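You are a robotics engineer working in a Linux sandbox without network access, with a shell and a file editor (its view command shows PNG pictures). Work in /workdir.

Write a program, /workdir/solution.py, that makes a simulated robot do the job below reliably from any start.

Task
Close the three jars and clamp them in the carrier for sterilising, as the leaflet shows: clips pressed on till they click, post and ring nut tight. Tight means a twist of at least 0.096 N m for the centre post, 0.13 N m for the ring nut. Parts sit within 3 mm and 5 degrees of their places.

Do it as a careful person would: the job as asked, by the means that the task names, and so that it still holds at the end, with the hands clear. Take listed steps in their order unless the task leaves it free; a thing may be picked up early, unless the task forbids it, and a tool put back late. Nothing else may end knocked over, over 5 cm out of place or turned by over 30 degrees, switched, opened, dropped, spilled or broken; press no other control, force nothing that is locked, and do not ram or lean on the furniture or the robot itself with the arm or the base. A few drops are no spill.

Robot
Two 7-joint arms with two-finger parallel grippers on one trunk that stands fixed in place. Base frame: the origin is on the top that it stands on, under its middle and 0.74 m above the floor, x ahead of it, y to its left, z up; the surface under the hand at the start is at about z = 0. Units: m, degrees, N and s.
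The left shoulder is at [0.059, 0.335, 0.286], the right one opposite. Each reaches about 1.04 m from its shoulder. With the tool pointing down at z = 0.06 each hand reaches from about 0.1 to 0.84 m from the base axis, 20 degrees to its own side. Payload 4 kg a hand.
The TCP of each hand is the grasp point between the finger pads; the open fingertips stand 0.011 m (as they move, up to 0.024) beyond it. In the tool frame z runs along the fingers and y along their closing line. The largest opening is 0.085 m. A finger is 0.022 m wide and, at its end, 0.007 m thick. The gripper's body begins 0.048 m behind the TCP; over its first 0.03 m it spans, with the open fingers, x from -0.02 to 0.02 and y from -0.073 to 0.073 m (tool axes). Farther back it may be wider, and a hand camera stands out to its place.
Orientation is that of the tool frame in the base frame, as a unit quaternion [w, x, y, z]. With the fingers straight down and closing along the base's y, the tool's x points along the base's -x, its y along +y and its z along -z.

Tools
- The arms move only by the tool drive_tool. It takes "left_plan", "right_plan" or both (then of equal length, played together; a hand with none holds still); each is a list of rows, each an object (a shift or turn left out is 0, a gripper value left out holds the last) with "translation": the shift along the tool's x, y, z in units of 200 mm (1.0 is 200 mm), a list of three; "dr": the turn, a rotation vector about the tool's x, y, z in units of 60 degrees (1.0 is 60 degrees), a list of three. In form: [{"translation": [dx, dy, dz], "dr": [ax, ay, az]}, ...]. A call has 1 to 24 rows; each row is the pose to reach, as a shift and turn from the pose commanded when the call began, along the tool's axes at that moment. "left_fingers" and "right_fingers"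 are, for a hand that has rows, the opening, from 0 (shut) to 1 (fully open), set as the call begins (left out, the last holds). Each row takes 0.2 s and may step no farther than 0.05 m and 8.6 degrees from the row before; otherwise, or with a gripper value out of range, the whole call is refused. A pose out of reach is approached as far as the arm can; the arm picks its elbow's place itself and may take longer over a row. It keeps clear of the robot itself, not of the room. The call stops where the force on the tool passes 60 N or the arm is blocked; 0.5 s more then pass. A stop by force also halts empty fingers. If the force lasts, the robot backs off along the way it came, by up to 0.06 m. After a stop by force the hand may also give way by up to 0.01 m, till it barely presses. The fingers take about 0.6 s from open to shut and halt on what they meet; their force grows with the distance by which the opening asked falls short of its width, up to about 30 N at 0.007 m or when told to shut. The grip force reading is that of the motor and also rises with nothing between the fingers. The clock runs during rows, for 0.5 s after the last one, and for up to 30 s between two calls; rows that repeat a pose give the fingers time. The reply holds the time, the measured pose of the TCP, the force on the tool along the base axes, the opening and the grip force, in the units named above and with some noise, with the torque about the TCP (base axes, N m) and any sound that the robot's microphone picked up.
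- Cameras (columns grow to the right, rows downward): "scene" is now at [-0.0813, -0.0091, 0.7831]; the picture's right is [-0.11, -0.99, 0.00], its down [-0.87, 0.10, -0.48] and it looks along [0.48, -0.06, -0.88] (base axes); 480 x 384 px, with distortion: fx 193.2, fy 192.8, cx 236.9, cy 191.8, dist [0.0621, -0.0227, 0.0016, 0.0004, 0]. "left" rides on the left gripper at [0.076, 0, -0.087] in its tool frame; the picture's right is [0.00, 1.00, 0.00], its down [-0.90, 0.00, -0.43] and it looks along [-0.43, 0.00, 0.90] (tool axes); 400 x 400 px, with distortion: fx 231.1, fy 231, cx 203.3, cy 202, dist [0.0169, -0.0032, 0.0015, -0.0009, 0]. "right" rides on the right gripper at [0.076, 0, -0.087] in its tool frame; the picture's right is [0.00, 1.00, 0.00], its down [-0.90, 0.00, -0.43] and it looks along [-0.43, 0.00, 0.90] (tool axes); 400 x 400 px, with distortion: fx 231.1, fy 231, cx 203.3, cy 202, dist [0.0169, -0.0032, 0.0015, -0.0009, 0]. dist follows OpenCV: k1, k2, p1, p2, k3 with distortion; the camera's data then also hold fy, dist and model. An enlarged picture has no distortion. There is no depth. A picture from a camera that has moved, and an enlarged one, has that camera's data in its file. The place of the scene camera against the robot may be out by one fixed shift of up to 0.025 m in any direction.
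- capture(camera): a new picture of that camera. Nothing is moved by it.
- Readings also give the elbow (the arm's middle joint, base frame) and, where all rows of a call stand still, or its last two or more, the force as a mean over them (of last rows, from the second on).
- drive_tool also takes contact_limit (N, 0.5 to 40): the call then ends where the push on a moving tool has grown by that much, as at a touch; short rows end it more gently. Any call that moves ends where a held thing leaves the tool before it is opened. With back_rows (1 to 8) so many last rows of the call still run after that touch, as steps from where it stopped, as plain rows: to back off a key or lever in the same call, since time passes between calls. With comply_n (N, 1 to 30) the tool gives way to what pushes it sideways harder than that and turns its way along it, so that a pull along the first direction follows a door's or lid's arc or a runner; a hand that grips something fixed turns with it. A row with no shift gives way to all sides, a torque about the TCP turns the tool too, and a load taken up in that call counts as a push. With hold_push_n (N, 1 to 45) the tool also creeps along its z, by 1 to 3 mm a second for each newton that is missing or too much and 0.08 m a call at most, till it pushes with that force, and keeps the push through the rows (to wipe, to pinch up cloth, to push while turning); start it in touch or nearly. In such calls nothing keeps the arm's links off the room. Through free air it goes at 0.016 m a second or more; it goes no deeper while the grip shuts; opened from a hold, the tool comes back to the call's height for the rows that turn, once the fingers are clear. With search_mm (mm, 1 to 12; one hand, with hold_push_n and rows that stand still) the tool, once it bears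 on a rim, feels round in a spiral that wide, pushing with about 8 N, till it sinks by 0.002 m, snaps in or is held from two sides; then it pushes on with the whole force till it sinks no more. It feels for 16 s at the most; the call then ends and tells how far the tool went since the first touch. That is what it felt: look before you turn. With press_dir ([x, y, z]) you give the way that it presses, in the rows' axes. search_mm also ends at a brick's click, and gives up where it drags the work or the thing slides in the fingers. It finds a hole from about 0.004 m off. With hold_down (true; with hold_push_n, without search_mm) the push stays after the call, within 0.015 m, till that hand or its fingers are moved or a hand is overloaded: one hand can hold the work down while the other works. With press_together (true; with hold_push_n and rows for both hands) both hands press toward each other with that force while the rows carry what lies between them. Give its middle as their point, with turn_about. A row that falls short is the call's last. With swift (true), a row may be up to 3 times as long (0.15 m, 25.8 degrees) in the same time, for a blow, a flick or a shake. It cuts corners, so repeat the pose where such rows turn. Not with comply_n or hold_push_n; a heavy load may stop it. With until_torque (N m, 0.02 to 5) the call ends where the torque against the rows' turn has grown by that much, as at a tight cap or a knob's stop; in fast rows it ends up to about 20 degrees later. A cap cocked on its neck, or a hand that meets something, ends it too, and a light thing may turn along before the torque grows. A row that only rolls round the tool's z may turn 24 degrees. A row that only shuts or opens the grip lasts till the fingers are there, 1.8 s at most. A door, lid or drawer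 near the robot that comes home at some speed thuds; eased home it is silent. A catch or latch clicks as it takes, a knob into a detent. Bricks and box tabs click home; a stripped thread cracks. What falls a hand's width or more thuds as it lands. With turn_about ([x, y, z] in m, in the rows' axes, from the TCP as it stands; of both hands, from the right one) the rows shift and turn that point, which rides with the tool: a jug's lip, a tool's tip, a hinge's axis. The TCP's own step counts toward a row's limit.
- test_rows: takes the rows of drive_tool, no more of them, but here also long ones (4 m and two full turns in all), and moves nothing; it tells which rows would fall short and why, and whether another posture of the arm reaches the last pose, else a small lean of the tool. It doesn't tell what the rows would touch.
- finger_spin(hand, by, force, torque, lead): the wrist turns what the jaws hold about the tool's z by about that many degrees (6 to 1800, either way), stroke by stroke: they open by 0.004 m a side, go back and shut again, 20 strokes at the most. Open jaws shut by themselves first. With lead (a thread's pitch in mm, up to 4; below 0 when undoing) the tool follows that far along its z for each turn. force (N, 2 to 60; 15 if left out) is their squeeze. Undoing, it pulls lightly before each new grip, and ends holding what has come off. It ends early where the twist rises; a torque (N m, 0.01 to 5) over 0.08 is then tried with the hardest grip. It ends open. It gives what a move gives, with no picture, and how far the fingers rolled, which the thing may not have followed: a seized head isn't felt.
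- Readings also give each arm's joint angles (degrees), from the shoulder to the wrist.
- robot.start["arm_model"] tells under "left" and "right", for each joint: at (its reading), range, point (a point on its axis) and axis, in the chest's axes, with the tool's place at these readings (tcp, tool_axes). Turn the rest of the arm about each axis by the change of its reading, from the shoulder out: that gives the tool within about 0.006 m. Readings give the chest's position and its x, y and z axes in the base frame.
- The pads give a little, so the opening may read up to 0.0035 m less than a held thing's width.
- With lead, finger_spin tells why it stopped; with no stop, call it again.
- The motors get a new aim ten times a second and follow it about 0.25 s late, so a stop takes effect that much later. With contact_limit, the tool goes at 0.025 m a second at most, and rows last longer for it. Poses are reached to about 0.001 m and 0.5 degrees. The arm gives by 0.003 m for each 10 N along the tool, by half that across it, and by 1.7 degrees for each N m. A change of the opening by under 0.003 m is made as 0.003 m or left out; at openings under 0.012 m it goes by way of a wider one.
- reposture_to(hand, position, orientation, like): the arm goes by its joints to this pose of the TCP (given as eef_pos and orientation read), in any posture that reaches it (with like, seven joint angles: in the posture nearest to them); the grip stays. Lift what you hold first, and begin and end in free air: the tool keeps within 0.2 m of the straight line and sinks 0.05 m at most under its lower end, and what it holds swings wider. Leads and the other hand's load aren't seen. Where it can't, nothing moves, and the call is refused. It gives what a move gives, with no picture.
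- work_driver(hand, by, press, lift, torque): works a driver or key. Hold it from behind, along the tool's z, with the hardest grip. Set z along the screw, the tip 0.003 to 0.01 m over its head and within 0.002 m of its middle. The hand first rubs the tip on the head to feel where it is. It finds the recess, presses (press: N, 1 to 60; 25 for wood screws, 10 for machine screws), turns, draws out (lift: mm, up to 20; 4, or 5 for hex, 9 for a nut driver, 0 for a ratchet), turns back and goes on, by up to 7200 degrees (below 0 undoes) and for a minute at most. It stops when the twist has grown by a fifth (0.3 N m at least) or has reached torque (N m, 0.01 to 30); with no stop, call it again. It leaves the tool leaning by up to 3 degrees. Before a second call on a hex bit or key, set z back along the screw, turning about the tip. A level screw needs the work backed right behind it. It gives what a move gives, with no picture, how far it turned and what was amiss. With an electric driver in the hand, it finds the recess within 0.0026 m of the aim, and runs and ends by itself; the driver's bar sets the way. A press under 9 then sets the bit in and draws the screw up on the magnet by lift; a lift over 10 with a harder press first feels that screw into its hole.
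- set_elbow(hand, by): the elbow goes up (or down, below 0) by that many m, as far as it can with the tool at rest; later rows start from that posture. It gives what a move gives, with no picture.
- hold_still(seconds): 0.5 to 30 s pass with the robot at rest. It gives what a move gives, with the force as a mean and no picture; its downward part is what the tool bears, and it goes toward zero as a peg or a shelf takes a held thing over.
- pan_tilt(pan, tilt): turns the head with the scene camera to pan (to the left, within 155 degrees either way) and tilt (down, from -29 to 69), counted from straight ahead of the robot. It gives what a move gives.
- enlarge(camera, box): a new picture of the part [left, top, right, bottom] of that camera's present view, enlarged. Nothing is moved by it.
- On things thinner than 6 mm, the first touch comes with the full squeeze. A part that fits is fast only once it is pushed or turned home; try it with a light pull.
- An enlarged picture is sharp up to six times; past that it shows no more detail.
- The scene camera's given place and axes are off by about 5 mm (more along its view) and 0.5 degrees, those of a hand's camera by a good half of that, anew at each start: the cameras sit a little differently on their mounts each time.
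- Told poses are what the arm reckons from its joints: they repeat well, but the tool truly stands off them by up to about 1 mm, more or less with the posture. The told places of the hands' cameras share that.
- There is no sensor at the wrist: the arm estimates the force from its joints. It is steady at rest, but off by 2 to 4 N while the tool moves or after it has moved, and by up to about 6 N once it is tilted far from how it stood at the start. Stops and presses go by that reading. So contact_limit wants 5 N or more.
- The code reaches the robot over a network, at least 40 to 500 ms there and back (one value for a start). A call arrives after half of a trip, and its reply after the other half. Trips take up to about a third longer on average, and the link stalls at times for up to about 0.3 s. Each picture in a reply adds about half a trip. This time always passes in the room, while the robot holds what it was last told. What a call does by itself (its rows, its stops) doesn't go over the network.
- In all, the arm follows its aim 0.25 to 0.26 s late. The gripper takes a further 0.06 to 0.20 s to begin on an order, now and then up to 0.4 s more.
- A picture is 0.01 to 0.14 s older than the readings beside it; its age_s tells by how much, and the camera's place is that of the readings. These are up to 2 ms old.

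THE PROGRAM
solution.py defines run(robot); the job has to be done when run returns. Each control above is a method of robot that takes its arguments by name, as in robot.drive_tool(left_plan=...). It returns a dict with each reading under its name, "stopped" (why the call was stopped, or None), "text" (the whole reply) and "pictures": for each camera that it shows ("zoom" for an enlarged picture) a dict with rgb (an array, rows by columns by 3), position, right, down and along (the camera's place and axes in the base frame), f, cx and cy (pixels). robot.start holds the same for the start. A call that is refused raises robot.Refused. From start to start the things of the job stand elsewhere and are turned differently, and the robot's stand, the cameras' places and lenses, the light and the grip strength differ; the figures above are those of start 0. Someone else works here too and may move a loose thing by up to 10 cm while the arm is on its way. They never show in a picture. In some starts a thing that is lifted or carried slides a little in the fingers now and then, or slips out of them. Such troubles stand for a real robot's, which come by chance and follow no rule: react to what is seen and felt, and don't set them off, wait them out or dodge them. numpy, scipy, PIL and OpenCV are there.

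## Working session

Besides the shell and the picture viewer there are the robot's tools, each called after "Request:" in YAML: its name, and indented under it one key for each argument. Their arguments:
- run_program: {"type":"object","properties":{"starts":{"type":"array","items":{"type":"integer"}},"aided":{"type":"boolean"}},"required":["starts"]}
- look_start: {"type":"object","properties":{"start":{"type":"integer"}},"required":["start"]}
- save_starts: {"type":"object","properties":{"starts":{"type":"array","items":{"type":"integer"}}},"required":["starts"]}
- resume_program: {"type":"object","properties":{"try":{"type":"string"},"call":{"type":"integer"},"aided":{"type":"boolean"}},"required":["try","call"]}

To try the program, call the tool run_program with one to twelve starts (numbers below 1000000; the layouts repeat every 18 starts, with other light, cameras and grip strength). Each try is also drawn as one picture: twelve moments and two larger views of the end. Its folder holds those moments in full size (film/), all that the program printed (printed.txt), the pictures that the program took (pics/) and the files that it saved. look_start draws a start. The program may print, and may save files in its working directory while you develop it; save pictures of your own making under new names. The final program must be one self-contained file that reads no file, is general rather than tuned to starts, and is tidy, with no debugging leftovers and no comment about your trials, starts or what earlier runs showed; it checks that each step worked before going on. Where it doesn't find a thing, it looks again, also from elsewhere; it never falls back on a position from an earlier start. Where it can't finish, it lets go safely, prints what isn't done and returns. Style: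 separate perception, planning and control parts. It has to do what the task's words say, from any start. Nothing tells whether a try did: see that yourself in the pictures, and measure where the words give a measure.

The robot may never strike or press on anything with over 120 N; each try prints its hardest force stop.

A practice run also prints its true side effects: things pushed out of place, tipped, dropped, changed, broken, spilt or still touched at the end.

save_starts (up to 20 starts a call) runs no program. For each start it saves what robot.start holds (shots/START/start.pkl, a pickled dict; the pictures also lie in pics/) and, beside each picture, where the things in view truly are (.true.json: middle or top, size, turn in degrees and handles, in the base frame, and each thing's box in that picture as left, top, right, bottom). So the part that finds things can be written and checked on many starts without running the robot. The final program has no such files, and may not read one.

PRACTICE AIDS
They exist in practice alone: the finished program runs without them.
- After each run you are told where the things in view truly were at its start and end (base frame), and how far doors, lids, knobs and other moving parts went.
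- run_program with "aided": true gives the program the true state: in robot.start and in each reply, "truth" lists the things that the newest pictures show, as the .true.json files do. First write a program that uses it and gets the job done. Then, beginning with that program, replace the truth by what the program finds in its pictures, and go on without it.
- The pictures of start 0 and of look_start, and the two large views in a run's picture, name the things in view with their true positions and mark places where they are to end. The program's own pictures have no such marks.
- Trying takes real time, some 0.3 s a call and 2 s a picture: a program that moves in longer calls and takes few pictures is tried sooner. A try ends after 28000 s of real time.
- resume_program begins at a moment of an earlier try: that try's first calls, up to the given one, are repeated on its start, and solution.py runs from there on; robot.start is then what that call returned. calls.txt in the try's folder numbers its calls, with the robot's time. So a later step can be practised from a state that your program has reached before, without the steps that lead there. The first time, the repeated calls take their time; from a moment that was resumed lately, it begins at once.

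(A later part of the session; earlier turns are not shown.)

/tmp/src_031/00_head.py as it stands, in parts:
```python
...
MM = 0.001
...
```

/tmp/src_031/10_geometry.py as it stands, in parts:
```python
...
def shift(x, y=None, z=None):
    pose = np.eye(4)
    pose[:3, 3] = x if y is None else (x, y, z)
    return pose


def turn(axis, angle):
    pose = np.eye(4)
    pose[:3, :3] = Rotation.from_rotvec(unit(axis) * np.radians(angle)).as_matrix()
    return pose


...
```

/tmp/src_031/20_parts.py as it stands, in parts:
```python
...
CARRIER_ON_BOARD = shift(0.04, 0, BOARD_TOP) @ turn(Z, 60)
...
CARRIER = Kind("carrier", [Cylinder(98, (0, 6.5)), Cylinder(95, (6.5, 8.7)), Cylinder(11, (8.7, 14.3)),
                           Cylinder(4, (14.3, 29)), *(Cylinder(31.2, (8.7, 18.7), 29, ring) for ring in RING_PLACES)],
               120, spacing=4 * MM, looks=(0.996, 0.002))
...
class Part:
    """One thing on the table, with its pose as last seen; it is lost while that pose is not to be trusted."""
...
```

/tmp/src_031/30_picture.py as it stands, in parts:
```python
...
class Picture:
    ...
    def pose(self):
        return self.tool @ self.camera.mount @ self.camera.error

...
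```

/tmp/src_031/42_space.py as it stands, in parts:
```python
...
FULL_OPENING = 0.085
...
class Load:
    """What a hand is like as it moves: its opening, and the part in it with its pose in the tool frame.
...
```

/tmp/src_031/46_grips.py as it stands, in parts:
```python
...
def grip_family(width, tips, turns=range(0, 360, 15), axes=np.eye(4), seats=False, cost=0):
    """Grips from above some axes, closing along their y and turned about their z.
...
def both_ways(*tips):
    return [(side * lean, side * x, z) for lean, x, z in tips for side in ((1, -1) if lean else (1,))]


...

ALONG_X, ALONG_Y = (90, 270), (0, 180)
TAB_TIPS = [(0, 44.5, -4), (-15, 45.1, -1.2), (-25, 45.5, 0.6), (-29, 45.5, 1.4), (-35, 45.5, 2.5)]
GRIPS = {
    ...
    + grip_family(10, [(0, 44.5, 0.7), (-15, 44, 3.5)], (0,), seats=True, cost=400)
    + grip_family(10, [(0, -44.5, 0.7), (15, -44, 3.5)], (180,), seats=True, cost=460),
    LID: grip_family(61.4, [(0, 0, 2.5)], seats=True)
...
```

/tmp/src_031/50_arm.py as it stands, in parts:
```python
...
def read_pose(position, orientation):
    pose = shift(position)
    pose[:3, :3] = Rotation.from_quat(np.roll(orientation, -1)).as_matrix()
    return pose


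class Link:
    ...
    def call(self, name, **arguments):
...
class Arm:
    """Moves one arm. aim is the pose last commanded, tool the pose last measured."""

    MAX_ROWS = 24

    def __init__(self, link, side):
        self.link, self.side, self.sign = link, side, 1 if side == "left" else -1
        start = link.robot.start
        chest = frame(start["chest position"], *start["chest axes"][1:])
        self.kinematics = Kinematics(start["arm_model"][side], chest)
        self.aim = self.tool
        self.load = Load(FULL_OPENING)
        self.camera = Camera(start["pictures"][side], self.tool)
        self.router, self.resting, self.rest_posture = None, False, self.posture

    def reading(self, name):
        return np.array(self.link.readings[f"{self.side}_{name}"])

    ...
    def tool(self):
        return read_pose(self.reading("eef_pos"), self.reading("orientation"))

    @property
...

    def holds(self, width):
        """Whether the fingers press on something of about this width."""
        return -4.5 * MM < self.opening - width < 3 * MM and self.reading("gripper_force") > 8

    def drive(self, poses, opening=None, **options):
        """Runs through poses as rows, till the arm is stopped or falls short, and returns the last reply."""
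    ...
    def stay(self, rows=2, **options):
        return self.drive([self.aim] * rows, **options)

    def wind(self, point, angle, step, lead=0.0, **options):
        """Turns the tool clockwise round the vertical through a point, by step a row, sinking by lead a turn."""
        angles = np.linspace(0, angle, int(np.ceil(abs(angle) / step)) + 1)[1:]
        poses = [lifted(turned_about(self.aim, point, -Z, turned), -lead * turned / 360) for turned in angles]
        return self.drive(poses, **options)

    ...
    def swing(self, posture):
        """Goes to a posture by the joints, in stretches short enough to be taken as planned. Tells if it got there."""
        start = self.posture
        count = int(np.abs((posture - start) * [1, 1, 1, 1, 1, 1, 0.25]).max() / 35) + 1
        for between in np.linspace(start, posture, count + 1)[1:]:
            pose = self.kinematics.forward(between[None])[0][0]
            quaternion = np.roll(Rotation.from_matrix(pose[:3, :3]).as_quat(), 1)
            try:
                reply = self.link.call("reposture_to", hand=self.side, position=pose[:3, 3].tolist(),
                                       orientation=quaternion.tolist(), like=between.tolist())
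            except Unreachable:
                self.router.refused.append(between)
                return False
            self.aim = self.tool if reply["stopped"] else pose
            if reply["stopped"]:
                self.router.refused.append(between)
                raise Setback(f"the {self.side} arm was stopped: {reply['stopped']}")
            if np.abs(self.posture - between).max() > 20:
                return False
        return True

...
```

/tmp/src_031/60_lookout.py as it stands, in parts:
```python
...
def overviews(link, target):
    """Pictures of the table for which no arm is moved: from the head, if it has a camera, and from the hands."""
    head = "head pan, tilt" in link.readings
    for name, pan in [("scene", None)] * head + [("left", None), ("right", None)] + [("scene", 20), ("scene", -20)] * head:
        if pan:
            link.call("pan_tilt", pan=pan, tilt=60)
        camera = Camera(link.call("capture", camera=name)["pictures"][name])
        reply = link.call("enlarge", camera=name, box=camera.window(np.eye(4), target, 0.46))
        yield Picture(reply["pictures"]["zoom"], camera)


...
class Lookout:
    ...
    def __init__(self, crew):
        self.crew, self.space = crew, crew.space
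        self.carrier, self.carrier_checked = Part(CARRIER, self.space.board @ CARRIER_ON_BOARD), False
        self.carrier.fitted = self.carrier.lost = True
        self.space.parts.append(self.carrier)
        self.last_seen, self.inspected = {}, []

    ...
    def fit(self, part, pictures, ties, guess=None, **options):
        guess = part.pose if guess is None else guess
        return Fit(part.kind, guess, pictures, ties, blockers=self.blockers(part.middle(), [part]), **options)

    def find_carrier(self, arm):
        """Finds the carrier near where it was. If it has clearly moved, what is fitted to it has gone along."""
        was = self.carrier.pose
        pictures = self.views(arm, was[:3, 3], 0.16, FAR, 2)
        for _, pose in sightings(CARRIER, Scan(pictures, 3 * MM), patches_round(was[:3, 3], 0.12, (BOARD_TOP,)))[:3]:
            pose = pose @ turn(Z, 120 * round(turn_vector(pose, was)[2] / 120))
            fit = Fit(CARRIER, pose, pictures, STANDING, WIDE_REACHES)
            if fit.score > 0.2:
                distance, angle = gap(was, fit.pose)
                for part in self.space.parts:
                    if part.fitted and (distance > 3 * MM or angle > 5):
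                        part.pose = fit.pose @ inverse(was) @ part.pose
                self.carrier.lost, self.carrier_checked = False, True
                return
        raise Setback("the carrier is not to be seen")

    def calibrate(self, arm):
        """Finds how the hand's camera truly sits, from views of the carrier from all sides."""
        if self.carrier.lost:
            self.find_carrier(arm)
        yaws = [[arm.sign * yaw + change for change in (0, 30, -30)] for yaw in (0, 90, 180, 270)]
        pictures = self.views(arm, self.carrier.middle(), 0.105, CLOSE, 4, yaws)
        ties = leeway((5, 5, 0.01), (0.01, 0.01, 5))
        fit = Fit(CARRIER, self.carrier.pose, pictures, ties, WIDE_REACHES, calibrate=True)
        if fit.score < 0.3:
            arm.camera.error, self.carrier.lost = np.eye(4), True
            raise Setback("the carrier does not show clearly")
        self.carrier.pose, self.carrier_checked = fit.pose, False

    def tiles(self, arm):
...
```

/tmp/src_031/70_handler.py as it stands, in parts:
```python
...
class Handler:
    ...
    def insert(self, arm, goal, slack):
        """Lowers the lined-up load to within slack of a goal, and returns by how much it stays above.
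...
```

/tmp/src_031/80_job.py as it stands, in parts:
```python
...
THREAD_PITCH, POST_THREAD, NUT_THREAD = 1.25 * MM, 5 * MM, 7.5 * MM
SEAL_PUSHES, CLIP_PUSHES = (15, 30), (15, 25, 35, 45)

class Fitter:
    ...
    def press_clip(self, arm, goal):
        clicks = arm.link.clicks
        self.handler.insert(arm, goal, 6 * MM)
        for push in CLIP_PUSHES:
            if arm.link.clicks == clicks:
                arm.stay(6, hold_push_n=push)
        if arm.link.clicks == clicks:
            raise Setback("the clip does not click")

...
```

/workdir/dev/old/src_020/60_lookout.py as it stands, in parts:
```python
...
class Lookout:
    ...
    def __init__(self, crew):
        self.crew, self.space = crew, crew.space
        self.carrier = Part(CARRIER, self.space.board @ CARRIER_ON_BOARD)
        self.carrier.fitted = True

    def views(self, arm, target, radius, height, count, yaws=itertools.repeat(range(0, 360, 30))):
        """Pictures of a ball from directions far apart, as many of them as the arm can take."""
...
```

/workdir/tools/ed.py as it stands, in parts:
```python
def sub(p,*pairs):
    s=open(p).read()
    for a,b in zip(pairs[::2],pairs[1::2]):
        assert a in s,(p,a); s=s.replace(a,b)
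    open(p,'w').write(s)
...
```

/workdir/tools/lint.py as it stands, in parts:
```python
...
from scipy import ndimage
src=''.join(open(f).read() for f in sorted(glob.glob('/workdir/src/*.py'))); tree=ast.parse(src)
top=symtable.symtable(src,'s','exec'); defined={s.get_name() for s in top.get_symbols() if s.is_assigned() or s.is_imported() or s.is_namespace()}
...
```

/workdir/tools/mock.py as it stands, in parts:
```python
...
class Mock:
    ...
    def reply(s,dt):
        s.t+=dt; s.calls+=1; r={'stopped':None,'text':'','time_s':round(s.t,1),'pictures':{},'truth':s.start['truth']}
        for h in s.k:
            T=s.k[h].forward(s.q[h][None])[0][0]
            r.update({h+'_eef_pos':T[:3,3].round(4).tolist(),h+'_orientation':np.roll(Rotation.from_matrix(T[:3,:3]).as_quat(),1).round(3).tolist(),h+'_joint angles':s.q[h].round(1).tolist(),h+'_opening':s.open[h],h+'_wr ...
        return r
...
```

```bash
cd /workdir && cat src/30_picture.py src/32_fit.py; cat tools/st.py tools/mock.py tools/ed.py tools/lg.sh tools/stats.sh
```

```text
# ======================================================================================
# Perception: pictures
# ======================================================================================

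CLEAR_EDGE = 5.0
EDGE_DIRECTIONS = 12


class Camera:
    """A camera; error is the move from its told place to its true one, cast the colour that it gives to grey."""

    def __init__(self, data, tool=np.eye(4)):
        self.error, self.cast = np.eye(4), np.ones(3, np.float32)
        self.f, self.centre = data["f"], np.array([data["cx"], data["cy"]])
        self.size = np.array(data["rgb"].shape[1::-1])
        self.mount = inverse(tool) @ frame(data["position"], data["down"], data["along"])

    def window(self, tool, target, radius):
        """The box to enlarge so that it shows a ball, as nearly as the field of view allows."""
        seen = carry(inverse(tool @ self.mount @ self.error), target)
        depth = max(seen[2], radius)
        share = np.clip(2 * self.f * radius * max(norm(seen), depth) / depth ** 2 / self.size.min(), 1 / 6, 1)
        size = np.ceil(share * self.size)
        corner = np.clip(np.round(self.centre + self.f * seen[:2] / depth - size / 2), 0, self.size - size)
        return [int(v) for v in (*corner, *(corner + size))]


class Picture:
    """An enlarged, and so undistorted, picture. tool is the pose of the hand that took it, and hand its solids."""

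    def __init__(self, data, camera, tool=np.eye(4), hand=()):
        self.camera, self.tool, self.hand = camera, tool, hand
        self.rgb = np.asarray(data["rgb"], np.float32)
        self.f, self.centre = data["f"], np.array([data["cx"], data["cy"]])
        self.size = np.array(self.rgb.shape[1::-1])

    @property
    def pose(self):
        return self.tool @ self.camera.mount @ self.camera.error

    def tones(self):
        """Brightness, red over green and yellow over blue, all as logarithms."""
        return np.log(self.rgb + 12) @ np.float32([[1 / 3, 1, 0.5], [1 / 3, -1, 0.5], [1 / 3, 0, -1]])

    def slopes(self):
        """The structure tensor (xx, xy, yy) of the tones, in units of the picture's grain."""
        smooth = cv2.GaussianBlur(self.tones, (0, 0), 0.9)
        across, down = (cv2.Sobel(smooth, -1, *order, scale=1 / 8) for order in ((1, 0), (0, 1)))
        grain = np.maximum(np.percentile(np.hypot(across, down), 35, axis=(0, 1)), 0.002).astype(np.float32)
        across, down = across / grain, down / grain
        return np.dstack([(a * b).sum(-1) for a, b in ((across, across), (across, down), (down, down))])

    def contrast(self, pixels, normals):
        """The strength of edges at pixels (n, m, 2) that run square to normals (n, 2)."""
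        xx, xy, yy = np.moveaxis(cv2.remap(self.slopes, pixels.astype(np.float32), None, cv2.INTER_CUBIC), -1, 0)
        nx, ny = normals.T[..., None]
        across = nx * nx * xx + 2 * nx * ny * xy + ny * ny * yy
        return np.sqrt(np.maximum(across - 1.5 * (xx + yy - across), 0))

    def edge_maps(self, reach):
        """For each of some directions, how clearly an edge with that normal stands out within reach pixels."""
        xx, xy, yy = np.moveaxis(self.slopes, -1, 0)
        total, maps = xx + yy + 1e-6, []
        disc = cv2.getStructuringElement(cv2.MORPH_ELLIPSE, (2 * reach + 1,) * 2)
        for nx, ny in np.float32([heading(180 * k / EDGE_DIRECTIONS)[:2] for k in range(EDGE_DIRECTIONS)]):
            aligned = (nx * nx * xx + 2 * nx * ny * xy + ny * ny * yy) / total
            near = cv2.dilate(aligned ** 6 * total / (total + CLEAR_EDGE ** 2), disc)
            maps.append(cv2.GaussianBlur(near, (0, 0), reach / 2) - cv2.blur(near, (10 * reach + 21,) * 2))
        return np.stack(maps)

    def colour_map(self, hue, spread, least):
        balanced = cv2.GaussianBlur(self.rgb, (0, 0), 1) / self.camera.cast
        hues, saturations, _ = np.moveaxis(cv2.cvtColor(balanced, cv2.COLOR_RGB2HSV), -1, 0)
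        return np.exp(-0.5 * (wrap(hues - hue) / spread) ** 2) * np.clip(4 * saturations / least - 3, 0, 1)

    def colours_at(self, points):
        pixels = self.project(points)
        columns, rows = pixels[self.inside(pixels)].astype(int).T
        return self.rgb[rows, columns]

    def project(self, points, pose=None):
        pose = self.pose if pose is None else pose
        seen = (points - pose[:3, 3]) @ pose[:3, :3]
        return self.centre + self.f * seen[..., :2] / np.maximum(seen[..., 2:], 1e-3)

    def inside(self, pixels, border=2):
        return ((pixels > border) & (pixels < self.size - 1 - border)).all(-1)


def colour_cast(pictures, board):
    """The colour in which some pictures of one camera show the grey board."""
    points = carry(board, grid(*(ticks(low, high, 0.01) for low, high in BOARD.extents[:2]), (BOARD_TOP,)))
    colours = np.concatenate([picture.colours_at(points) for picture in pictures]) + 1
    return np.median(colours / colours.mean(1, keepdims=True), axis=0)


def hidden(points, eye, solids, reach=0.12):
    """Whether any of the solids lies on the first stretch of the way from each point to the eye."""
    if not len(solids):
        return np.zeros(len(points), bool)
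    way, gone = unit(eye - points), np.full(len(points), 0.6 * MM)
    length, blocked = np.minimum(norm(eye - points) - 0.03, reach), np.zeros(len(points), bool)
    for _ in range(40):
        live = np.flatnonzero(~blocked & (gone < length))
        if not len(live):
            break
        free = nearest(solids, points[live] + gone[live, None] * way[live])
        blocked[live] = free < -0.1 * MM
        gone[live] += np.maximum(free, 0) + 0.7 * MM
    return blocked


# ======================================================================================
# Perception: fitting a part's edges to pictures
# ======================================================================================

ARM_ERROR = 0.6 * MM


def outline(edges, pose, eye):
    """The points and tangents of a part's edges as an eye sees them."""
    points, tangents = carry(pose, edges[..., :3]), edges[..., 3:6] @ np.swapaxes(pose[..., :3, :3], -1, -2)
    bulge, aside = edges[..., 6:], np.cross(tangents, points - eye)
    sine = np.clip(bulge / np.maximum(norm(aside), MM)[..., None], -0.5, 0.5)
    return points + bulge * (np.sqrt(1 - sine ** 2) * unit(aside) + sine * np.cross(tangents, unit(aside))), tangents


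def visible_edges(kind, pose, picture, blockers=()):
    eye = picture.pose[:3, 3]
    points, tangents = outline(kind.edges, pose, eye)
    keep = picture.inside(picture.project(points)) & (norm(np.cross(tangents, unit(points - eye))) > 0.25)
    for solids, place, reach in ((kind.opaque, pose, 2 * kind.radius), (picture.hand, picture.tool, 0.25),
                                 (blockers, np.eye(4), 0.2)):
        local = inverse(place)
        keep[keep] = ~hidden(carry(local, points[keep]), carry(local, eye), solids, reach)
    return kind.edges[keep]


class Trace:
    """A part's visible edges in one picture, matched to the edges that the picture shows.

    offset is how far the camera seems to have stood from its place; axes has its z along the line of sight.
    """

    def __init__(self, kind, pose, picture, blockers=()):
        self.picture, self.edges = picture, visible_edges(kind, pose, picture, blockers)
        self.offset = np.zeros(3)
        self.sight = carry(inverse(picture.pose), carry(pose, kind.middle))
        self.axes = frame(self.sight, Y, self.sight)[:3, :3]

    def project(self, pose):
        """Sets the edges' places and normals in the picture, and its pixels per metre there."""
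        self.camera = self.picture.pose @ shift(self.offset)
        self.points, tangents = outline(self.edges, pose, self.camera[:3, 3])
        self.pixels = self.picture.project(self.points, self.camera)
        along = unit(self.picture.project(self.points + MM * tangents, self.camera) - self.pixels)
        self.normals = np.c_[-along[:, 1], along[:, 0]]
        self.seen = (self.points - self.camera[:3, 3]) @ self.camera[:3, :3]
        self.scale = self.picture.f / np.maximum(self.seen[:, 2], 0.02)

    def match(self, pose, reach):
        """For each edge point the distance to the likeliest edge in the picture, and its weight."""
        self.project(pose)
        spread = max(reach * np.median(self.scale), 0.9)
        steps = np.arange(-int(2 * spread) - 2, int(2 * spread) + 3)
        strength = self.picture.contrast(self.pixels[:, None] + steps[:, None] * self.normals[:, None], self.normals)
        before, here, after = strength[:, :-2], strength[:, 1:-1], strength[:, 2:]
        sharpness = np.maximum(4 * here - 2 * before - 2 * after, 1e-6)
        places = steps[1:-1] + np.clip((after - before) / sharpness, -0.5, 0.5)
        weights = ((here > before) & (here >= after)) * here ** 2 / (here ** 2 + CLEAR_EDGE ** 2)
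        weights = weights * np.exp(-0.5 * (places / spread) ** 2)
        best = np.arange(len(weights)), (weights * here ** 0.25).argmax(1)
        return places[best] / self.scale, weights[best]

    def levers(self, centre):
        """How the edges move along their normals as the part moves, and as the camera does."""
        ray = self.seen[:, :2] / self.seen[:, 2:]
        push = np.c_[self.normals, -(self.normals * ray).sum(1)]
        world = push @ self.camera[:3, :3].T
        return np.c_[world, np.cross(self.points - centre, world)], -np.c_[push, np.cross(self.seen, push)]


def leeway(shifts, turns, axes=np.eye(4)):
    """The weights that tie a fit to its first guess, from the expected errors (mm, degrees) along some axes."""
    spread = np.r_[np.broadcast_to(shifts, 3) * MM, np.radians(np.broadcast_to(turns, 3))]
    return np.kron(np.eye(2), axes[:3, :3].T) / spread[:, None]


FREE = leeway(10, 15)
STANDING = leeway((10, 10, 0.01), (0.01, 0.01, 15))
NUDGED = leeway((2, 2, 1.5), (0.01, 0.01, 2))


class Fit:
    """The pose of a part that agrees best with some pictures. score is the share of its edges that show."""

    REACHES = (3 * MM, 1.5 * MM, 0.8 * MM, 0.4 * MM)

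    def __init__(self, kind, guess, pictures, ties=FREE, reaches=REACHES, blockers=(), calibrate=False):
        self.kind, self.guess, self.pose, self.ties = kind, guess, guess, ties
        self.calibrate, self.traces = calibrate, []
        offsets = {}
        for reach in reaches:
            self.traces = [Trace(kind, self.pose, picture, blockers) for picture in pictures]
            self.traces = [trace for trace in self.traces if len(trace.edges) > 5]
            for trace in self.traces:
                trace.offset = offsets.setdefault(trace.picture, trace.offset)
            for _ in range(3):
                self.improve(reach)
        weights = np.concatenate([trace.match(self.pose, 0.4 * MM)[1] for trace in self.traces] + [np.zeros(1)])
        self.score, self.support = weights.mean(), len(weights)

    def improve(self, reach):
        """One least-squares step for the pose, a small offset of each picture and perhaps the camera's error."""
        centre, count = carry(self.pose, self.kind.middle), 12 + 3 * len(self.traces)
        gone = np.r_[centre - carry(self.guess, self.kind.middle),
                     Rotation.from_matrix(self.pose[:3, :3] @ self.guess[:3, :3].T).as_rotvec()]
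        rows, wanted = [np.c_[self.ties, np.zeros((6, count - 6))]], [-self.ties @ gone]
        mounting = leeway((2, 2, 3), 0.3) if self.calibrate else leeway(1e-4, 1e-4)
        error = self.traces[0].picture.camera.error if self.calibrate and self.traces else np.eye(4)
        rows.append(np.c_[np.zeros((6, 6)), mounting, np.zeros((6, count - 12))])
        wanted.append(-mounting @ np.r_[error[:3, 3], np.radians(turn_vector(np.eye(4), error))])
        for index, trace in enumerate(self.traces):
            misses, weights = trace.match(self.pose, reach)
            weights = np.sqrt(weights * min(1, 30 / len(weights))) / (0.8 * reach)
            part, camera = trace.levers(centre)
            own = np.eye(count)[12 + 3 * index:15 + 3 * index]
            spread = np.hypot(ARM_ERROR if len(self.traces) > 1 else 1e-5, self.kind.doubt * norm(trace.sight) * Z)
            stay = trace.axes.T / spread[:, None]
            rows += [(np.c_[part, camera, np.zeros((len(part), count - 12))] + camera[:, :3] @ own) * weights[:, None],
                     stay @ own]
            wanted += [misses * weights, -stay @ trace.offset]
        rows, wanted = np.concatenate(rows), np.concatenate(wanted)
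        step = np.linalg.solve(rows.T @ rows, rows.T @ wanted)
        self.pose = shift(centre) @ twist(step[:6]) @ shift(-centre) @ self.pose
        for trace, change in zip(self.traces, step[12:].reshape(-1, 3)):
            trace.offset += change
        if self.calibrate and self.traces:
            self.traces[0].picture.camera.error = error @ twist(step[6:12])


"""A planning scene from a state that a development run saved."""
from pc2 import *
import glob
KK={k.name:k for k in (BOARD,STICKS,CARRIER,POST,JAR,SEAL,LID,CLIP,HOLDER,NUT)}
def scene(run,n,call=None):
    S=pickle.load(open(f'/workdir/runs/{run}/state{n}.pkl','rb')); m=mock.Mock(int(run.split('start')[1])%18,G); crew=Crew(Link(m),S['board']); sp=crew.space
    for name,pose,*flags in S['parts']:
        p=Part(KK[name],pose); p.held,p.lost,p.fitted=flags; sp.parts.append(p)
    seats=assembly(sp.parts[0])
    for seat,i in zip(seats,S['seats']): seat.part=None if i is None else sp.parts[i]
    if call:
        f=open(f'/workdir/runs/{run}/moves.pkl','rb')
        while True:
            c,name,k,b,a=pickle.load(f)
            if c>=call: break
        for h in m.k: m.q[h]=np.array(a[h+'_joint angles']); m.aim[h]=m.k[h].forward(m.q[h][None])[0][0]
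        crew.arms[0].link.call('hold_still',seconds=0.5)
        for arm,s in zip(crew.arms,S['arms']): arm.aim=arm.tool; arm.rest_posture=s['rest']; arm.resting=s['resting']
    else:
        for arm in sorted(crew.arms,key=lambda a:a.side): crew.send_to_rest(arm)
    return crew,sp,Planner(sp),seats
def say(mv): return f'{mv.arm.side} {mv.part.kind.name} {pp(mv.part.pose)} w{mv.grip.width*1e3:.0f}/{gap(mv.grip.pose,mv.grip.approach)[1]:.0f} pitch {pitch(mv.part.pose@mv.grip.approach):.0f}->{pitch(mv.goals[0]@mv.grip.pose):.0f} {"SEAT" if mv.seat else "DOWN"} {[pp(g) for g in mv.goals[:3]]} cost {mv.cost:.0f}'
"""Kinematic stand-in for the robot: python3 tools/mock.py START"""
import pickle,sys,time,numpy as np
from scipy.spatial.transform import Rotation
class Mock:
    class Refused(Exception): pass
    def __init__(s,start,G,verbose=False):
        s.G=G; s.start=pickle.load(open(f'/workdir/shots/{start}/start.pkl','rb')); s.t=0; s.verbose=verbose; s.calls=0
        import json
        import truths; s.start['truth']=truths.things(start)
        s.k={h:G['Kinematics'](s.start['arm_model'][h],G['shift'](s.start['chest position'])) for h in('left','right')}
        s.q={h:np.array(s.start[h+'_joint angles']) for h in s.k}; s.open={h:0.085 for h in s.k}
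        s.aim={h:s.k[h].forward(s.q[h][None])[0][0] for h in s.k}
    def reply(s,dt):
        s.t+=dt; s.calls+=1; r={'stopped':None,'text':'','time_s':round(s.t,1),'pictures':{},'truth':s.start['truth']}
        for h in s.k:
            T=s.k[h].forward(s.q[h][None])[0][0]
            r.update({h+'_eef_pos':T[:3,3].round(4).tolist(),h+'_orientation':np.roll(Rotation.from_matrix(T[:3,:3]).as_quat(),1).round(3).tolist(),h+'_joint angles':s.q[h].round(1).tolist(),h+'_opening':s.open[h],h+'_wrist_force':[0,0,0],h+'_moment':[0,0,0],h+'_gripper_force':0})
        return r
    def drive_tool(s,**k):
        for h in s.k:
            if h+'_plan' in k:
                rows=k[h+'_plan']; assert 1<=len(rows)<=24; prev=s.aim[h]; A=prev
                for row in rows:
                    T=A@s.G['twist'](np.r_[np.array(row['translation'])*0.2,np.radians(np.array(row['dr'])*60)])
                    d,a=s.G['gap'](prev,T)
                    if d>0.05 or a>8.6: raise s.Refused(f'step {d} {a}')
                    for _ in range(4): s.q[h]=s.k[h].nudge(s.q[h][None],T)[0][0]
                    if s.k[h].slack(s.q[h])<0: print('MOCK joint limit',h,s.q[h].round())
                    prev=T
                s.aim[h]=prev
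                if h+'_fingers' in k: s.open[h]=k[h+'_fingers']*0.085
                if s.verbose: print('   drive',h,len(rows),s.q[h].round())
        return s.reply(0.8+0.2*len(rows))
    def reposture_to(s,hand,position,orientation,like):
        d=np.abs(s.q[hand]-like).max(); s.q[hand]=np.array(like); s.aim[hand]=s.k[hand].forward(s.q[hand][None])[0][0]
        if s.verbose: print('   swing',hand,s.q[hand].round())
        return s.reply(1+d/19)
    def enlarge(s,camera,box):
        d=dict(s.start['pictures'][camera])
        if camera!='scene':
            G=s.G; T0=s.k[camera].forward(np.array([s.start[camera+'_joint angles']]))[0][0]
            C=s.k[camera].forward(s.q[camera][None])[0][0]@np.linalg.inv(T0)@G['frame'](d['position'],d['down'],d['along'])
            d.update(position=C[:3,3],right=C[:3,0],down=C[:3,1],along=C[:3,2])
        s.t+=0.4; return {'text':'','pictures':{'zoom':d},'truth':s.start['truth']}
    def __getattr__(s,n): return lambda **k: s.reply(0.5)
if __name__=='__main__':
    G={}; exec(compile(open('/workdir/solution.py').read(),'solution.py','exec'),G)
    m=Mock(int(sys.argv[1]),G,len(sys.argv)>2); t=time.time(); G['run'](m); print('MOCK done: cpu %.1f sim %.0f calls %d'%(time.time()-t,m.t,m.calls))
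def sub(p,*pairs):
    s=open(p).read()
    for a,b in zip(pairs[::2],pairs[1::2]):
        assert a in s,(p,a); s=s.replace(a,b)
    open(p,'w').write(s)
def between(p,a,b,new):
    s=open(p).read(); i=s.index(a); j=s.index(b,i+1) if b else len(s); open(p,'w').write(s[:i]+new+s[j:])
#!/bin/bash
# lg.sh RUN FROM TO [width]: the log between two calls, compact
awk -v a=$2 -v b=$3 '{split($0,x,/[\[|]/); if (x[2]>=a && x[2]<=b) print}' /workdir/runs/$1/log.txt | sed -E "s/ +/ /g; s/\[ /[/g; s/'//g; s/stopped in row ([0-9]+) \((left|right) hand\): /STOP\1 /; s/the force on the tool changed by as much as was asked.*/touch]/; s/; the commanded pose.*//; s/\[?joints allow a turn[^]]*\]?\]?//; s/contact_limit/cl/" | cut -c1-${4:-170}
#!/bin/bash
for r in "$@"; do [ -f $r/log.txt ] || continue; n=$(tail -30 $r/log.txt | grep -oE "^\[[0-9]+" | tail -1 | tr -d '['); d=$(awk '/next_move (left|right)/{k=$4} /CLEAR HAND.*(left the tool|slipped out)/{printf "%s@%s ", k, substr($1,2,index($1,"|")-2)}' $r/log.txt); m=$(grep -cE "CLEAR HAND.*(not where|did not close|met something)" $r/log.txt); o=$(grep -E "CLEAR HAND" $r/log.txt | grep -vcE "not where|did not close|met something|left the tool|slipped out"); f=$(grep -c "tighten 2[0-9][0-9][0-9].*True" $r/log.txt); echo -n "$(basename $r | sed s/_start/:/) n$n fin$f mv$m oth$o $d| "; done; echo
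```

```bash
cd /workdir && tools/lg.sh 030_start99 617 700 150 | grep -vE "^\[[0-9]+\|[0-9]+s\] (fit|view)" | head -90
```

```text
[617|1046s] DONE clip (433.7,-7.0,81.7|y90.9 t0.0) TRUE(433,-6,102|y91 t0 z82-122)
[617|1046s] next_move right clip (214.5,-402.9,17.0|y147.1 t90.0) w18/0 pitch 45->45 DOWN (365.3,-325.1,10.0|y-30.0 t0.0) cost 272 cpu 2.3
[618|1049s] . drive r 1 {fingers: 0.353} [433.5 -6.5 167.4] F [1.8, -0.4, -1.2] Mz -0.08 o 0.0296 g 0.2 
[619|1053s] . drive r 14 [258.8 -331.9 93.4] F [1.2, -1.7, 2.7] Mz -0.15 o 0.0296 g 0.0 
[622|1057s] . drive r 8 {cl: 8} [242.3 -357.9 37.8] F [1.0, -0.7, 2.2] Mz -0.11 o 0.0296 g 0.0 
[624|1059s] . drive r 2 [243.5 -357.9 36.7] F [0.5, -1.0, 2.1] Mz -0.15 o 0.0296 g 0.0 
[625|1060s] . drive r 1 {fingers: 0.035} [243.5 -357.8 36.7] F [0.5, -1.0, 2.1] Mz -0.15 o 0.0179 g 40.4 
[627|1061s] measure_hold hold (-22.3,0.7,50.4|y-89.9 t135.2) seen (-22.4,0.6,50.2|y-89.9 t135.1) cpu 0.3
[628|1063s] . drive r 4 [243.2 -358.1 61.9] F [1.8, -1.1, -0.2] Mz -0.25 o 0.0179 g 40.6 
[630|1064s] pick cpu 0.9
[631|1066s] . drive r 5 [253.5 -354.2 163.9] F [-0.8, -2.0, 0.6] Mz -0.1 o 0.0179 g 40.3 
[632|1068s] . drive r 5 [278.4 -345.6 163.6] F [0.3, -1.9, 0.0] Mz -0.2 o 0.0179 g 40.7 
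[633|1069s] . drive r 5 [302.2 -335.6 163.2] F [0.7, 0.0, 0.5] Mz -0.06 o 0.0179 g 41.0 
[634|1071s] . drive r 5 [315.5 -331.4 163.3] F [1.6, 0.2, -1.3] Mz 0.02 o 0.0179 g 40.7 
[635|1073s] . drive r 5 [327.4 -326.9 163.7] F [-1.4, -0.4, 0.7] Mz -0.04 o 0.0179 g 40.8 
[636|1074s] . drive r 5 [339.4 -322.1 163.4] F [0.8, -1.6, 0.8] Mz -0.07 o 0.0179 g 40.1 
[637|1077s] . drive r 11 [375.7 -309.2 81.1] F [1.7, -2.3, 0.9] Mz -0.27 o 0.0179 g 40.8 
[640|1081s] . drive r 10 {cl: 6.0} [376. -309.1 63.1] F [-0.3, -0.9, 1.4] Mz -0.09 o 0.0179 g 40.9 [STOP9 touch]
[640|1081s] lower 1.6 mm above cpu 0.0
[641|1082s] . drive r 1 {fingers: 0.447} [376.1 -309.1 63. ] F [0.0, -1.2, 0.2] Mz -0.15 o 0.0376 g 0.0 
[642|1083s] . drive r 3 [392.5 -281.1 95.5] F [-0.8, -1.6, 1.1] Mz -0.12 o 0.0376 g 0.1 
[643|1086s] . drive r 6 [404.7 -303.3 179.7] F [1.1, -1.2, -0.7] Mz -0.12 o 0.0376 g 0.0 
[646|1089s] . drive r 5 [406.5 -286.8 209.1] F [0.3, -1.3, 1.2] Mz -0.05 o 0.0376 g 0.2 
[647|1091s] . drive r 5 [408.2 -266.9 208.8] F [1.0, -2.2, 0.6] Mz 0.02 o 0.0376 g 0.0 
[648|1093s] . drive r 5 [409.4 -247.2 209.1] F [-0.5, -1.1, 0.6] Mz 0.12 o 0.0376 g 0.1 
[649|1094s] . drive r 5 [410.9 -237.7 209.3] F [0.4, -1.2, 0.0] Mz 0.08 o 0.0376 g 0.1 
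[650|1096s] . drive r 5 [411.4 -227.3 209.4] F [0.1, 0.2, 2.4] Mz -0.07 o 0.0376 g 0.0 
[651|1098s] . drive r 5 [412.4 -219.3 208.9] F [0.9, 0.0, -0.2] Mz 0.03 o 0.0376 g 0.1 
[652|1099s] . drive r 5 [412.6 -208.8 209.1] F [1.6, 0.8, 0.4] Mz -0.03 o 0.0376 g 0.1 
[653|1101s] . drive r 5 [413.8 -195.6 208.5] F [0.5, -0.4, 0.6] Mz 0.03 o 0.0376 g 0.1 
[654|1102s] . drive r 5 [416.1 -175.7 209.2] F [1.2, -1.3, 2.4] Mz 0.03 o 0.0376 g 0.0 
[655|1107s] . drive r 18 [421.3 -107.6 184.1] F [-0.2, 0.0, 1.2] Mz 0.07 o 0.0376 g 0.0 
[658|1110s] . drive r 5 [332.8 -150.3 193. ] F [1.0, -0.3, -0.4] Mz -0.09 o 0.0376 g 0.1 
[659|1111s] . drive r 3 [244.4 -192.9 201.2] F [-0.4, -0.3, 1.1] Mz -0.13 o 0.0376 g 0.2 
[661|1112s] identify clip 0.79 c1.25 (366.0,-325.7,10.8|y149.6 t0.3) mid [366. -325.8 30.8] TRUE(366,-326,30|y-30 t0 z10-50) [645, 657, 661]
[661|1112s] next_move right clip (366.0,-325.8,10.0|y149.6 t0.0) w18/0 pitch 0->0 SEAT (348.4,-56.7,81.7|y-89.1 t0.0) cost 155 cpu 0.2
[662|1114s] . drive r 1 {fingers: 0.353} [245.2 -192.3 201.2] F [-0.4, -0.6, 0.8] Mz -0.07 o 0.0296 g 0.1 
[663|1116s] . drive r 5 [272.7 -223. 180.6] F [0.4, -2.0, 0.6] Mz 0.03 o 0.0296 g 0.1 
[664|1118s] . drive r 5 [300. -253. 159.] F [0.5, -2.5, 0.1] Mz -0.06 o 0.0296 g 0.1 
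[665|1119s] . drive r 5 [327.5 -283.9 138.2] F [0.6, -0.2, 2.1] Mz -0.08 o 0.0296 g 0.0 
[666|1121s] . drive r 5 [354.6 -313.3 116.4] F [-0.7, 0.9, 0.7] Mz -0.05 o 0.0296 g 0.0 
[667|1122s] . drive r 2 [365.7 -325.5 108.3] F [-0.2, 0.3, 0.0] Mz 0.03 o 0.0296 g 0.0 
[670|1125s] . drive r 5 {cl: 8} [367.4 -325.5 63.5] F [2.1, 1.0, 3.7] Mz -0.01 o 0.0296 g 0.0 
[672|1127s] . drive r 1 {fingers: 0.035} [367.5 -325.6 63.3] F [2.1, 1.1, 3.9] Mz -0.01 o 0.0179 g 41.0 
[674|1128s] measure_hold hold (-0.3,0.7,53.3|y-89.7 t179.9) seen (-0.0,0.8,52.4|y-89.6 t179.5) cpu 0.2
[675|1130s] . drive r 4 [367.4 -325.5 88.4] F [2.3, 0.7, 1.4] Mz -0.07 o 0.0179 g 40.9 
[677|1131s] pick cpu 0.8
[678|1133s] . drive r 5 [364. -277.7 161.2] F [0.9, -2.0, 0.8] Mz -0.14 o 0.0179 g 41.0 
[679|1135s] . drive r 5 [358.7 -198.4 166.5] F [1.6, -0.4, 0.6] Mz 0.01 o 0.0179 g 40.6 
[680|1136s] . drive r 5 [353.3 -120. 171.7] F [-0.5, -0.7, 0.9] Mz 0.01 o 0.0179 g 40.8 
[681|1138s] . drive r 4 [349.4 -56.4 175.8] F [1.7, 0.1, -0.4] Mz -0.06 o 0.0179 g 40.9 
[685|1140s] . drive r 3 [349.3 -57.4 163.5] F [1.8, 0.1, 0.1] Mz -0.08 o 0.0179 g 40.8 
[687|1142s] line_up (349.0,-56.8,81.7|y-89.1 t0.0) cpu 0.8
[688|1145s] . drive r 13 {cl: 6.0} [350.1 -57. 136.3] F [2.2, -2.1, 1.5] Mz 0.02 o 0.0179 g 40.5 [STOP11 touch]
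[688|1145s] lower 1.3 mm above cpu 0.0
[689|1146s] . drive r 6 {hold_push_n: 15} [350.6 -56.1 134.3] F [1.3, -4.1, 14.3] Mz 0.1 o 0.0179 g 40.4 
[690|1148s] . drive r 6 {hold_push_n: 25} [350.8 -55.8 134.2] F [-0.5, -6.1, 25.2] Mz 0.1 o 0.0179 g 40.9 
[691|1150s] . drive r 6 {hold_push_n: 35} [351.5 -55.5 133.7] F [-1.8, -6.9, 34.7] Mz 0.08 o 0.0179 g 41.2 
[692|1152s] . drive r 6 {hold_push_n: 45} [351.9 -55. 133.3] F [-3.7, -8.8, 44.3] Mz 0.07 o 0.0179 g 40.7 
[692|1152s] CLEAR HAND <run_path>.Setback: the clip does not click
[693|1153s] . drive r 3 {cl: 20} [349.1 -57.2 141.9] F [1.8, -1.3, -2.9] Mz -0.05 o 0.0179 g 41.1 [heard: snap]
[695|1154s] SLID clip [0.7 -0. -2.8] [1.9 0.2 0.5]
[696|1156s] . drive r 5 [354.4 -121.2 157. ] F [1.3, -0.3, -2.3] Mz -0.1 o 0.0179 g 40.5 
[697|1158s] . drive r 5 [359.2 -199.9 157. ] F [0.8, -0.3, -3.3] Mz -0.02 o 0.0179 g 40.9 
[698|1160s] . drive r 5 [364.6 -279.7 157. ] F [-0.4, -1.5, -3.6] Mz -0.12 o 0.0179 g 41.1 
[699|1161s] . drive r 5 [367.6 -327.8 125.7] F [1.9, -0.2, -2.6] Mz -0.02 o 0.0179 g 41.0 [stops so far: 1, the hardest at 60 N, STOP5 the force on th
[699|1161s] !! drive_tool STOP5 the force on the tool passed its limit at 60 N (the readings are from
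[699|1161s] posture [8.4, 16.5, 12.4, 127.7, -9.2, 36.1, 69.2]
[700|1162s] . drive r 13 {cl: 6.0} [368.6 -327.1 125.8] F [2.0, -0.7, -3.1] Mz -0.05 o 0.0179 g 40.8 [stops so far: 1, the hardest at 60 N, STOP1 touc
```

```bash
cd /workdir && for r in runs/030_start* runs/029_start*; do echo -n "$(basename $r): "; grep -E "hold_push_n" $r/log.txt | grep -E "snap" | sed -E "s/.*'hold_push_n': ([0-9]+).*/\1/" | tr '\n' ' '; echo; done; grep -h "calibrate" runs/030_start*/log.txt | sed -E 's/.*calibrate (left|right).*carrier/\1/; s/cpu.*//' | paste - - | head -20
```

```text
030_start100: 35 15 15 
030_start101: 25 25 35 
030_start102: 25 25 25 
030_start103: 
030_start104: 25 15 25 
030_start105: 25 25 15 
030_start107: 25 35 15 
030_start22: 25 25 
030_start61: 
030_start70: 15 25 25 
030_start98: 15 25 25 
030_start99: 25 
029_start22: 
029_start3: 
029_start72: 
029_start75: 
right (404.7,-55.0,10.0|y59.9 t0.0) 	left (404.9,-55.1,10.0|y59.8 t0.0) 
right (405.2,-54.6,10.0|y59.6 t0.0) 	left (404.8,-55.2,10.0|y60.1 t0.0) 
right (405.4,-55.4,10.0|y60.0 t0.0) 	left (404.6,-55.8,10.0|y60.1 t0.0) 
right (404.7,-55.0,10.0|y59.8 t0.0) 	left (405.2,-54.8,10.0|y59.9 t0.0) 
right (404.6,-55.4,10.0|y59.9 t0.0) 	left (404.4,-55.3,10.0|y60.1 t0.0) 
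right (355.0,-54.9,10.0|y59.8 t0.0) 	left (355.0,-55.1,10.0|y59.8 t0.0) 
left (404.3,-54.4,10.0|y60.1 t0.0) 	right (405.3,-54.9,10.0|y59.9 t0.0) 
left (354.4,-54.8,10.0|y60.0 t0.0) 	right (357.6,-55.7,10.0|y60.1 t0.0) 
right (354.6,-55.0,10.0|y59.8 t0.0) 	left (354.9,-54.6,10.0|y60.0 t0.0) 
right (404.9,-54.4,10.0|y59.9 t0.0) 	left (404.6,-55.7,10.0|y59.7 t0.0) 
left (404.7,-54.6,10.0|y59.9 t0.0) 	right (404.6,-55.6,10.0|y60.6 t0.0) 
right (405.1,-54.5,10.0|y59.9 t0.0) 	left (405.4,-55.5,10.0|y60.0 t0.0) 
```

```bash
cd /workdir/tools && cat > /tmp/e1.py <<'EOF'
from ed import *
S='/workdir/src/'
# A. arm offset
sub(S+'50_arm.py',
'''    """Moves one arm. aim is the pose last commanded, tool the pose last measured."""
''','''    """Moves one arm. aim is the pose last commanded, tool the pose last measured, offset the error of its readings."""
''',
'''        self.aim = self.tool
        self.load = Load(FULL_OPENING)
''','''        self.offset = np.eye(4)
        self.aim, self.load = self.tool, Load(FULL_OPENING)
''',
'''        return read_pose(self.reading("eef_pos"), self.reading("orientation"))
''','''        return self.offset @ read_pose(self.reading("eef_pos"), self.reading("orientation"))
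''',
'''            self.aim = self.tool if reply["stopped"] else pose
''','''            self.aim = self.tool if reply["stopped"] else self.offset @ pose
''',
'''    def holds(self, width):
''','''    def recentre(self, error):
        self.offset, self.aim = shift(error) @ self.offset, shift(error) @ self.aim

    def holds(self, width):
''',
'''    def wind(self, point''','''    def bear_down(self, force, spot):
        """Pushes along the tool. The arm gives sideways under a push, so it is steered back over a spot."""
        self.drive([shift((spot - self.tool[:3, 3]) * (X + Y)) @ self.aim] * 6, hold_push_n=force)

    def wind(self, point''')
sub(S+'60_lookout.py',
'''    head = "head pan, tilt" in link.readings
    for name, pan in [("scene", None)] * head + [("left", None), ("right", None)] + [("scene", 20), ("scene", -20)] * head:
        if pan:
            link.call("pan_tilt", pan=pan, tilt=60)
''','''    for name, pan in (("scene", None), ("left", None), ("right", None), ("scene", 20), ("scene", -20)):
        if name == "scene" and "head pan, tilt" not in link.readings:
            continue
        if pan:
            link.call("pan_tilt", pan=pan, tilt=60)
''',
'''        self.carrier, self.carrier_checked = Part(CARRIER, self.space.board @ CARRIER_ON_BOARD), False
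        self.carrier.fitted = self.carrier.lost = True
''','''        self.carrier = Part(CARRIER, self.space.board @ CARRIER_ON_BOARD)
        self.carrier.fitted = self.carrier.lost = True
        self.carrier_gauged = self.carrier_checked = False
''',
'''                self.carrier.lost, self.carrier_checked = False, True
''','''                self.carrier.lost, self.carrier_gauged, self.carrier_checked = False, False, True
''',
'''        """Finds how the hand's camera truly sits, from views of the carrier from all sides."""
''','''        """Finds how the hand's camera truly sits, from views of the carrier from all sides.

        The first arm to do so gauges the carrier's place, and the other's readings are brought in line with that.
        """
''',
'''        self.carrier.pose, self.carrier_checked = fit.pose, False
''','''        if self.carrier_gauged:
            arm.recentre(self.carrier.pose[:3, 3] - fit.pose[:3, 3])
        else:
            self.carrier.pose = fit.pose
        self.carrier_gauged, self.carrier_checked = True, False
''')
# B. clip press
sub(S+'80_job.py',
'''SEAL_PUSHES, CLIP_PUSHES = (15, 30), (15, 25, 35, 45)''','''SEAL_PUSHES, CLIP_PUSHES = (15, 30), (15, 25, 35, 35, 45, 45, 45, 25, 10, 2)''',
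'''        clicks = arm.link.clicks
        self.handler.insert(arm, goal, 6 * MM)
        for push in CLIP_PUSHES:
            if arm.link.clicks == clicks:
                arm.stay(6, hold_push_n=push)
''','''        """Presses ever harder till the clip clicks, and eases off if it does not."""
        clicks = arm.link.clicks
        self.handler.insert(arm, goal, 6 * MM)
        spot = arm.tool[:3, 3]
        for push in CLIP_PUSHES:
            if arm.link.clicks == clicks:
                arm.bear_down(push, spot)
''')
# C. wall grips
sub(S+'46_grips.py',
'''ALONG_X, ALONG_Y = (90, 270), (0, 180)
''','''def wall_pinches():
    """Grips across the wall of a seal; they get it to where its tab can be taken."""
    return [grip for angle in range(-50, 240, 20) for grip in grip_family(
        9.5, both_ways((0, 0, 0.7), (0, 0, -3), (20, 0, 4.4)), (0, 180), turn(Z, angle - 180) @ shift(0, 25.4 * MM, 0),
        cost=300)]


ALONG_X, ALONG_Y = (90, 270), (0, 180)
''',
'''(180,), seats=True, cost=460),''','''(180,), seats=True, cost=460) + wall_pinches(),''')
EOF
python3 /tmp/e1.py && cd .. && ./build.sh && cat tools/pc2.py | head -30; grep -n "def clarity" -A12 src/34_search.py; grep -n "def best_fit" -A32 src/34_search.py;  grep -n "def coincide" -A10 src/34_search.py
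```

```text
Traceback (most recent call last):
  File "/tmp/e1.py", line 1, in <module>
    from ed import *
ModuleNotFoundError: No module named 'ed'
grep: src/34_search.py: No such file or directory
grep: src/34_search.py: No such file or directory
grep: src/34_search.py: No such file or directory
```

```bash
cd /workdir/tools && sed -i 's/turn(Z, angle - 180) @ shift(0, 25.4 \* MM, 0),/turn(Z, angle) @ shift(25.4 * MM * Y),/' /tmp/e1.py && PYTHONPATH=. python3 /tmp/e1.py; cd .. && ./build.sh && cat tools/pc2.py | head -30; grep -n "def clarity" -A12 src/34_search.py; grep -n "def best_fit" -A32 src/34_search.py;  grep -n "def coincide" -A10 src/34_search.py; grep -n "def wall_pinches" -A6 src/46_grips.py
```

```text
"""A planning scene in which all seats before a kind are filled."""
import sys; sys.path.insert(0,'/workdir/tools')
from plancheck import *
np.set_printoptions(precision=1,suppress=True,linewidth=200)
def setup(layout,kind,filled=0,src=None):
    board,poses=src or pickle.load(open(f'/workdir/runs/013_start{18+layout}/poses.pkl','rb'))
    m=mock.Mock(layout,G); crew=Crew(Link(m),board); sp=crew.space
    carrier=Part(CARRIER,board@CARRIER_ON_BOARD); carrier.fitted=True
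    sp.parts=[carrier]+[Part(K[n],p) for n,p in poses]+[Part(STICKS,p) for n,p in poses if n=='seal']
    for arm in sorted(crew.arms,key=lambda a:a.side): crew.send_to_rest(arm)
    for seat in assembly(carrier):
        if seat.kind is kind:
            if not filled: return crew,sp,Planner(sp),seat
            filled-=1
        loose=sp.loose(seat.kind)
        if loose and seat.kind is not kind: sp.parts.remove(loose[0])
        seat.part=Part(seat.kind,seat.poses()[0]); seat.part.fitted=True; sp.parts.append(seat.part)
def why(crew,pl,part,grips=None):
    sp=crew.space
    print('part',part.kind.name,pp(inverse(sp.board)@part.pose))
    part.pose=spun_level(part)
    for arm in crew.arms:
        for i,g in enumerate(grips or GRIPS[part.kind]):
            tool=part.pose@g.pose
            if pitch(tool)<65 and abs(tool[2,1])<0.6:
                room=pl.grip_room(part,g,tool); st=arm.router.stances(tool)
                if room>-0.002: print(' ',arm.side[0],i,'w%.0f pitch %.0f slope %.0f az %.0f room %.1f stances %d'%(g.width*1e3,pitch(tool),np.degrees(np.arcsin(tool[2,1])),bearing(-tool[:3,2]),room*1e3,len(st[0])),'cost %.0f'%st[1].min() if len(st[0]) else '',bool(pl.usable(arm,tool[None])[0]))
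def limit(sp,part,g,tool):
    out=[]
    for w,tools in ((g.width,[tool,lifted(tool,0.02)]),(g.opening,[backed_off(tool,b) for b in (0,0.015,0.03,BACK_OFF)])):
189:def clarity(fit):
190-    """How well a fit shows the part itself, and not just edges of other things: about 1 where it is there."""
191-    scan, here = Scan([trace.picture for trace in fit.traces], 0.6 * MM), (fit.kind, fit.pose[None], np.zeros((1, 3)))
192-    if not scan.edges:
193-        return 0.0
194-    share = np.mean([scan.edge_share(*here, picture) for picture in scan.edges])
195-    colour = np.mean([scan.colour_share(*here, picture) for picture in scan.edges]) if fit.kind.colour else 1
196-    return np.sqrt(fit.score * max(share, 0)) * min(1, colour / 0.3) / {JAR: 0.27, LID: 0.4}.get(fit.kind, 0.5)
197-
198-
199-def best_fit(kind, point, pictures, blockers=()):
200-    """The best fit of a kind that rests in any attitude near a point.
201-
199:def best_fit(kind, point, pictures, blockers=()):
200-    """The best fit of a kind that rests in any attitude near a point.
201-
202-    A jar's filling looks alike from both ends and its glass is faint, so it is also tried the other way round.
203-    """
204-    def best(poses):
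205-        fits = [Fit(kind, pose, pictures, reaches=Fit.REACHES[1:], blockers=blockers) for pose in poses]
206-        return max(fits, key=lambda fit: fit.score)
207-
208-    fit = best(pose for _, pose in guesses(kind, point, pictures)[:3])
209-    return best([fit.pose, fit.pose @ JAR_REVERSED]) if kind is JAR else fit
210-
211-
212-def sightings(kind, scan, places, leans=(0,)):
213-    """Where in the square patches round some places a kind may lie: (rating, pose), the best first."""
214-    across = ticks(-PATCH / 2, PATCH / 2, 3.4 * MM)
215-    shifts, poses, found = grid(across, across, (0,)), attitudes(kind, leans), []
216-    for place in places:
217-        ratings = scan.rate(kind, shift(place) @ poses, shifts)
218-        best = ratings.max(0).reshape(len(across), -1)
219-        for index in np.flatnonzero((best == ndimage.maximum_filter(best, 7)) & (best > 0.1)):
220-            found.append((best.flat[index], shift(place + shifts[index]) @ poses[ratings[:, index].argmax()]))
221-    return sorted(found, key=lambda sighting: -sighting[0])
222-
223-
151:def coincide(kind, a, b):
152-    """Whether two poses of a kind can only be those of one and the same part."""
153-    return difference(kind, a, b) < 4 * MM or nearest(kind.solids, carry(inverse(a) @ b, kind.middle)) < -8 * MM
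154-
155-
156-def peaks(kind, scan, poses, shifts, count, apart):
157-    """The best rated of some poses and shifts, none of them like a better one."""
158-    ratings = scan.rate(kind, poses, shifts)
159-    found = []
160-    for index in np.argsort(-ratings.max(1))[:30 * count]:
161-        pose = shift(shifts[ratings[index].argmax()]) @ poses[index]
66:def wall_pinches():
67-    """Grips across the wall of a seal; they get it to where its tab can be taken."""
68-    return [grip for angle in range(-50, 240, 20) for grip in grip_family(
69-        9.5, both_ways((0, 0, 0.7), (0, 0, -3), (20, 0, 4.4)), (0, 180), turn(Z, angle) @ shift(25.4 * MM * Y),
70-        cost=300)]
71-
72-
```

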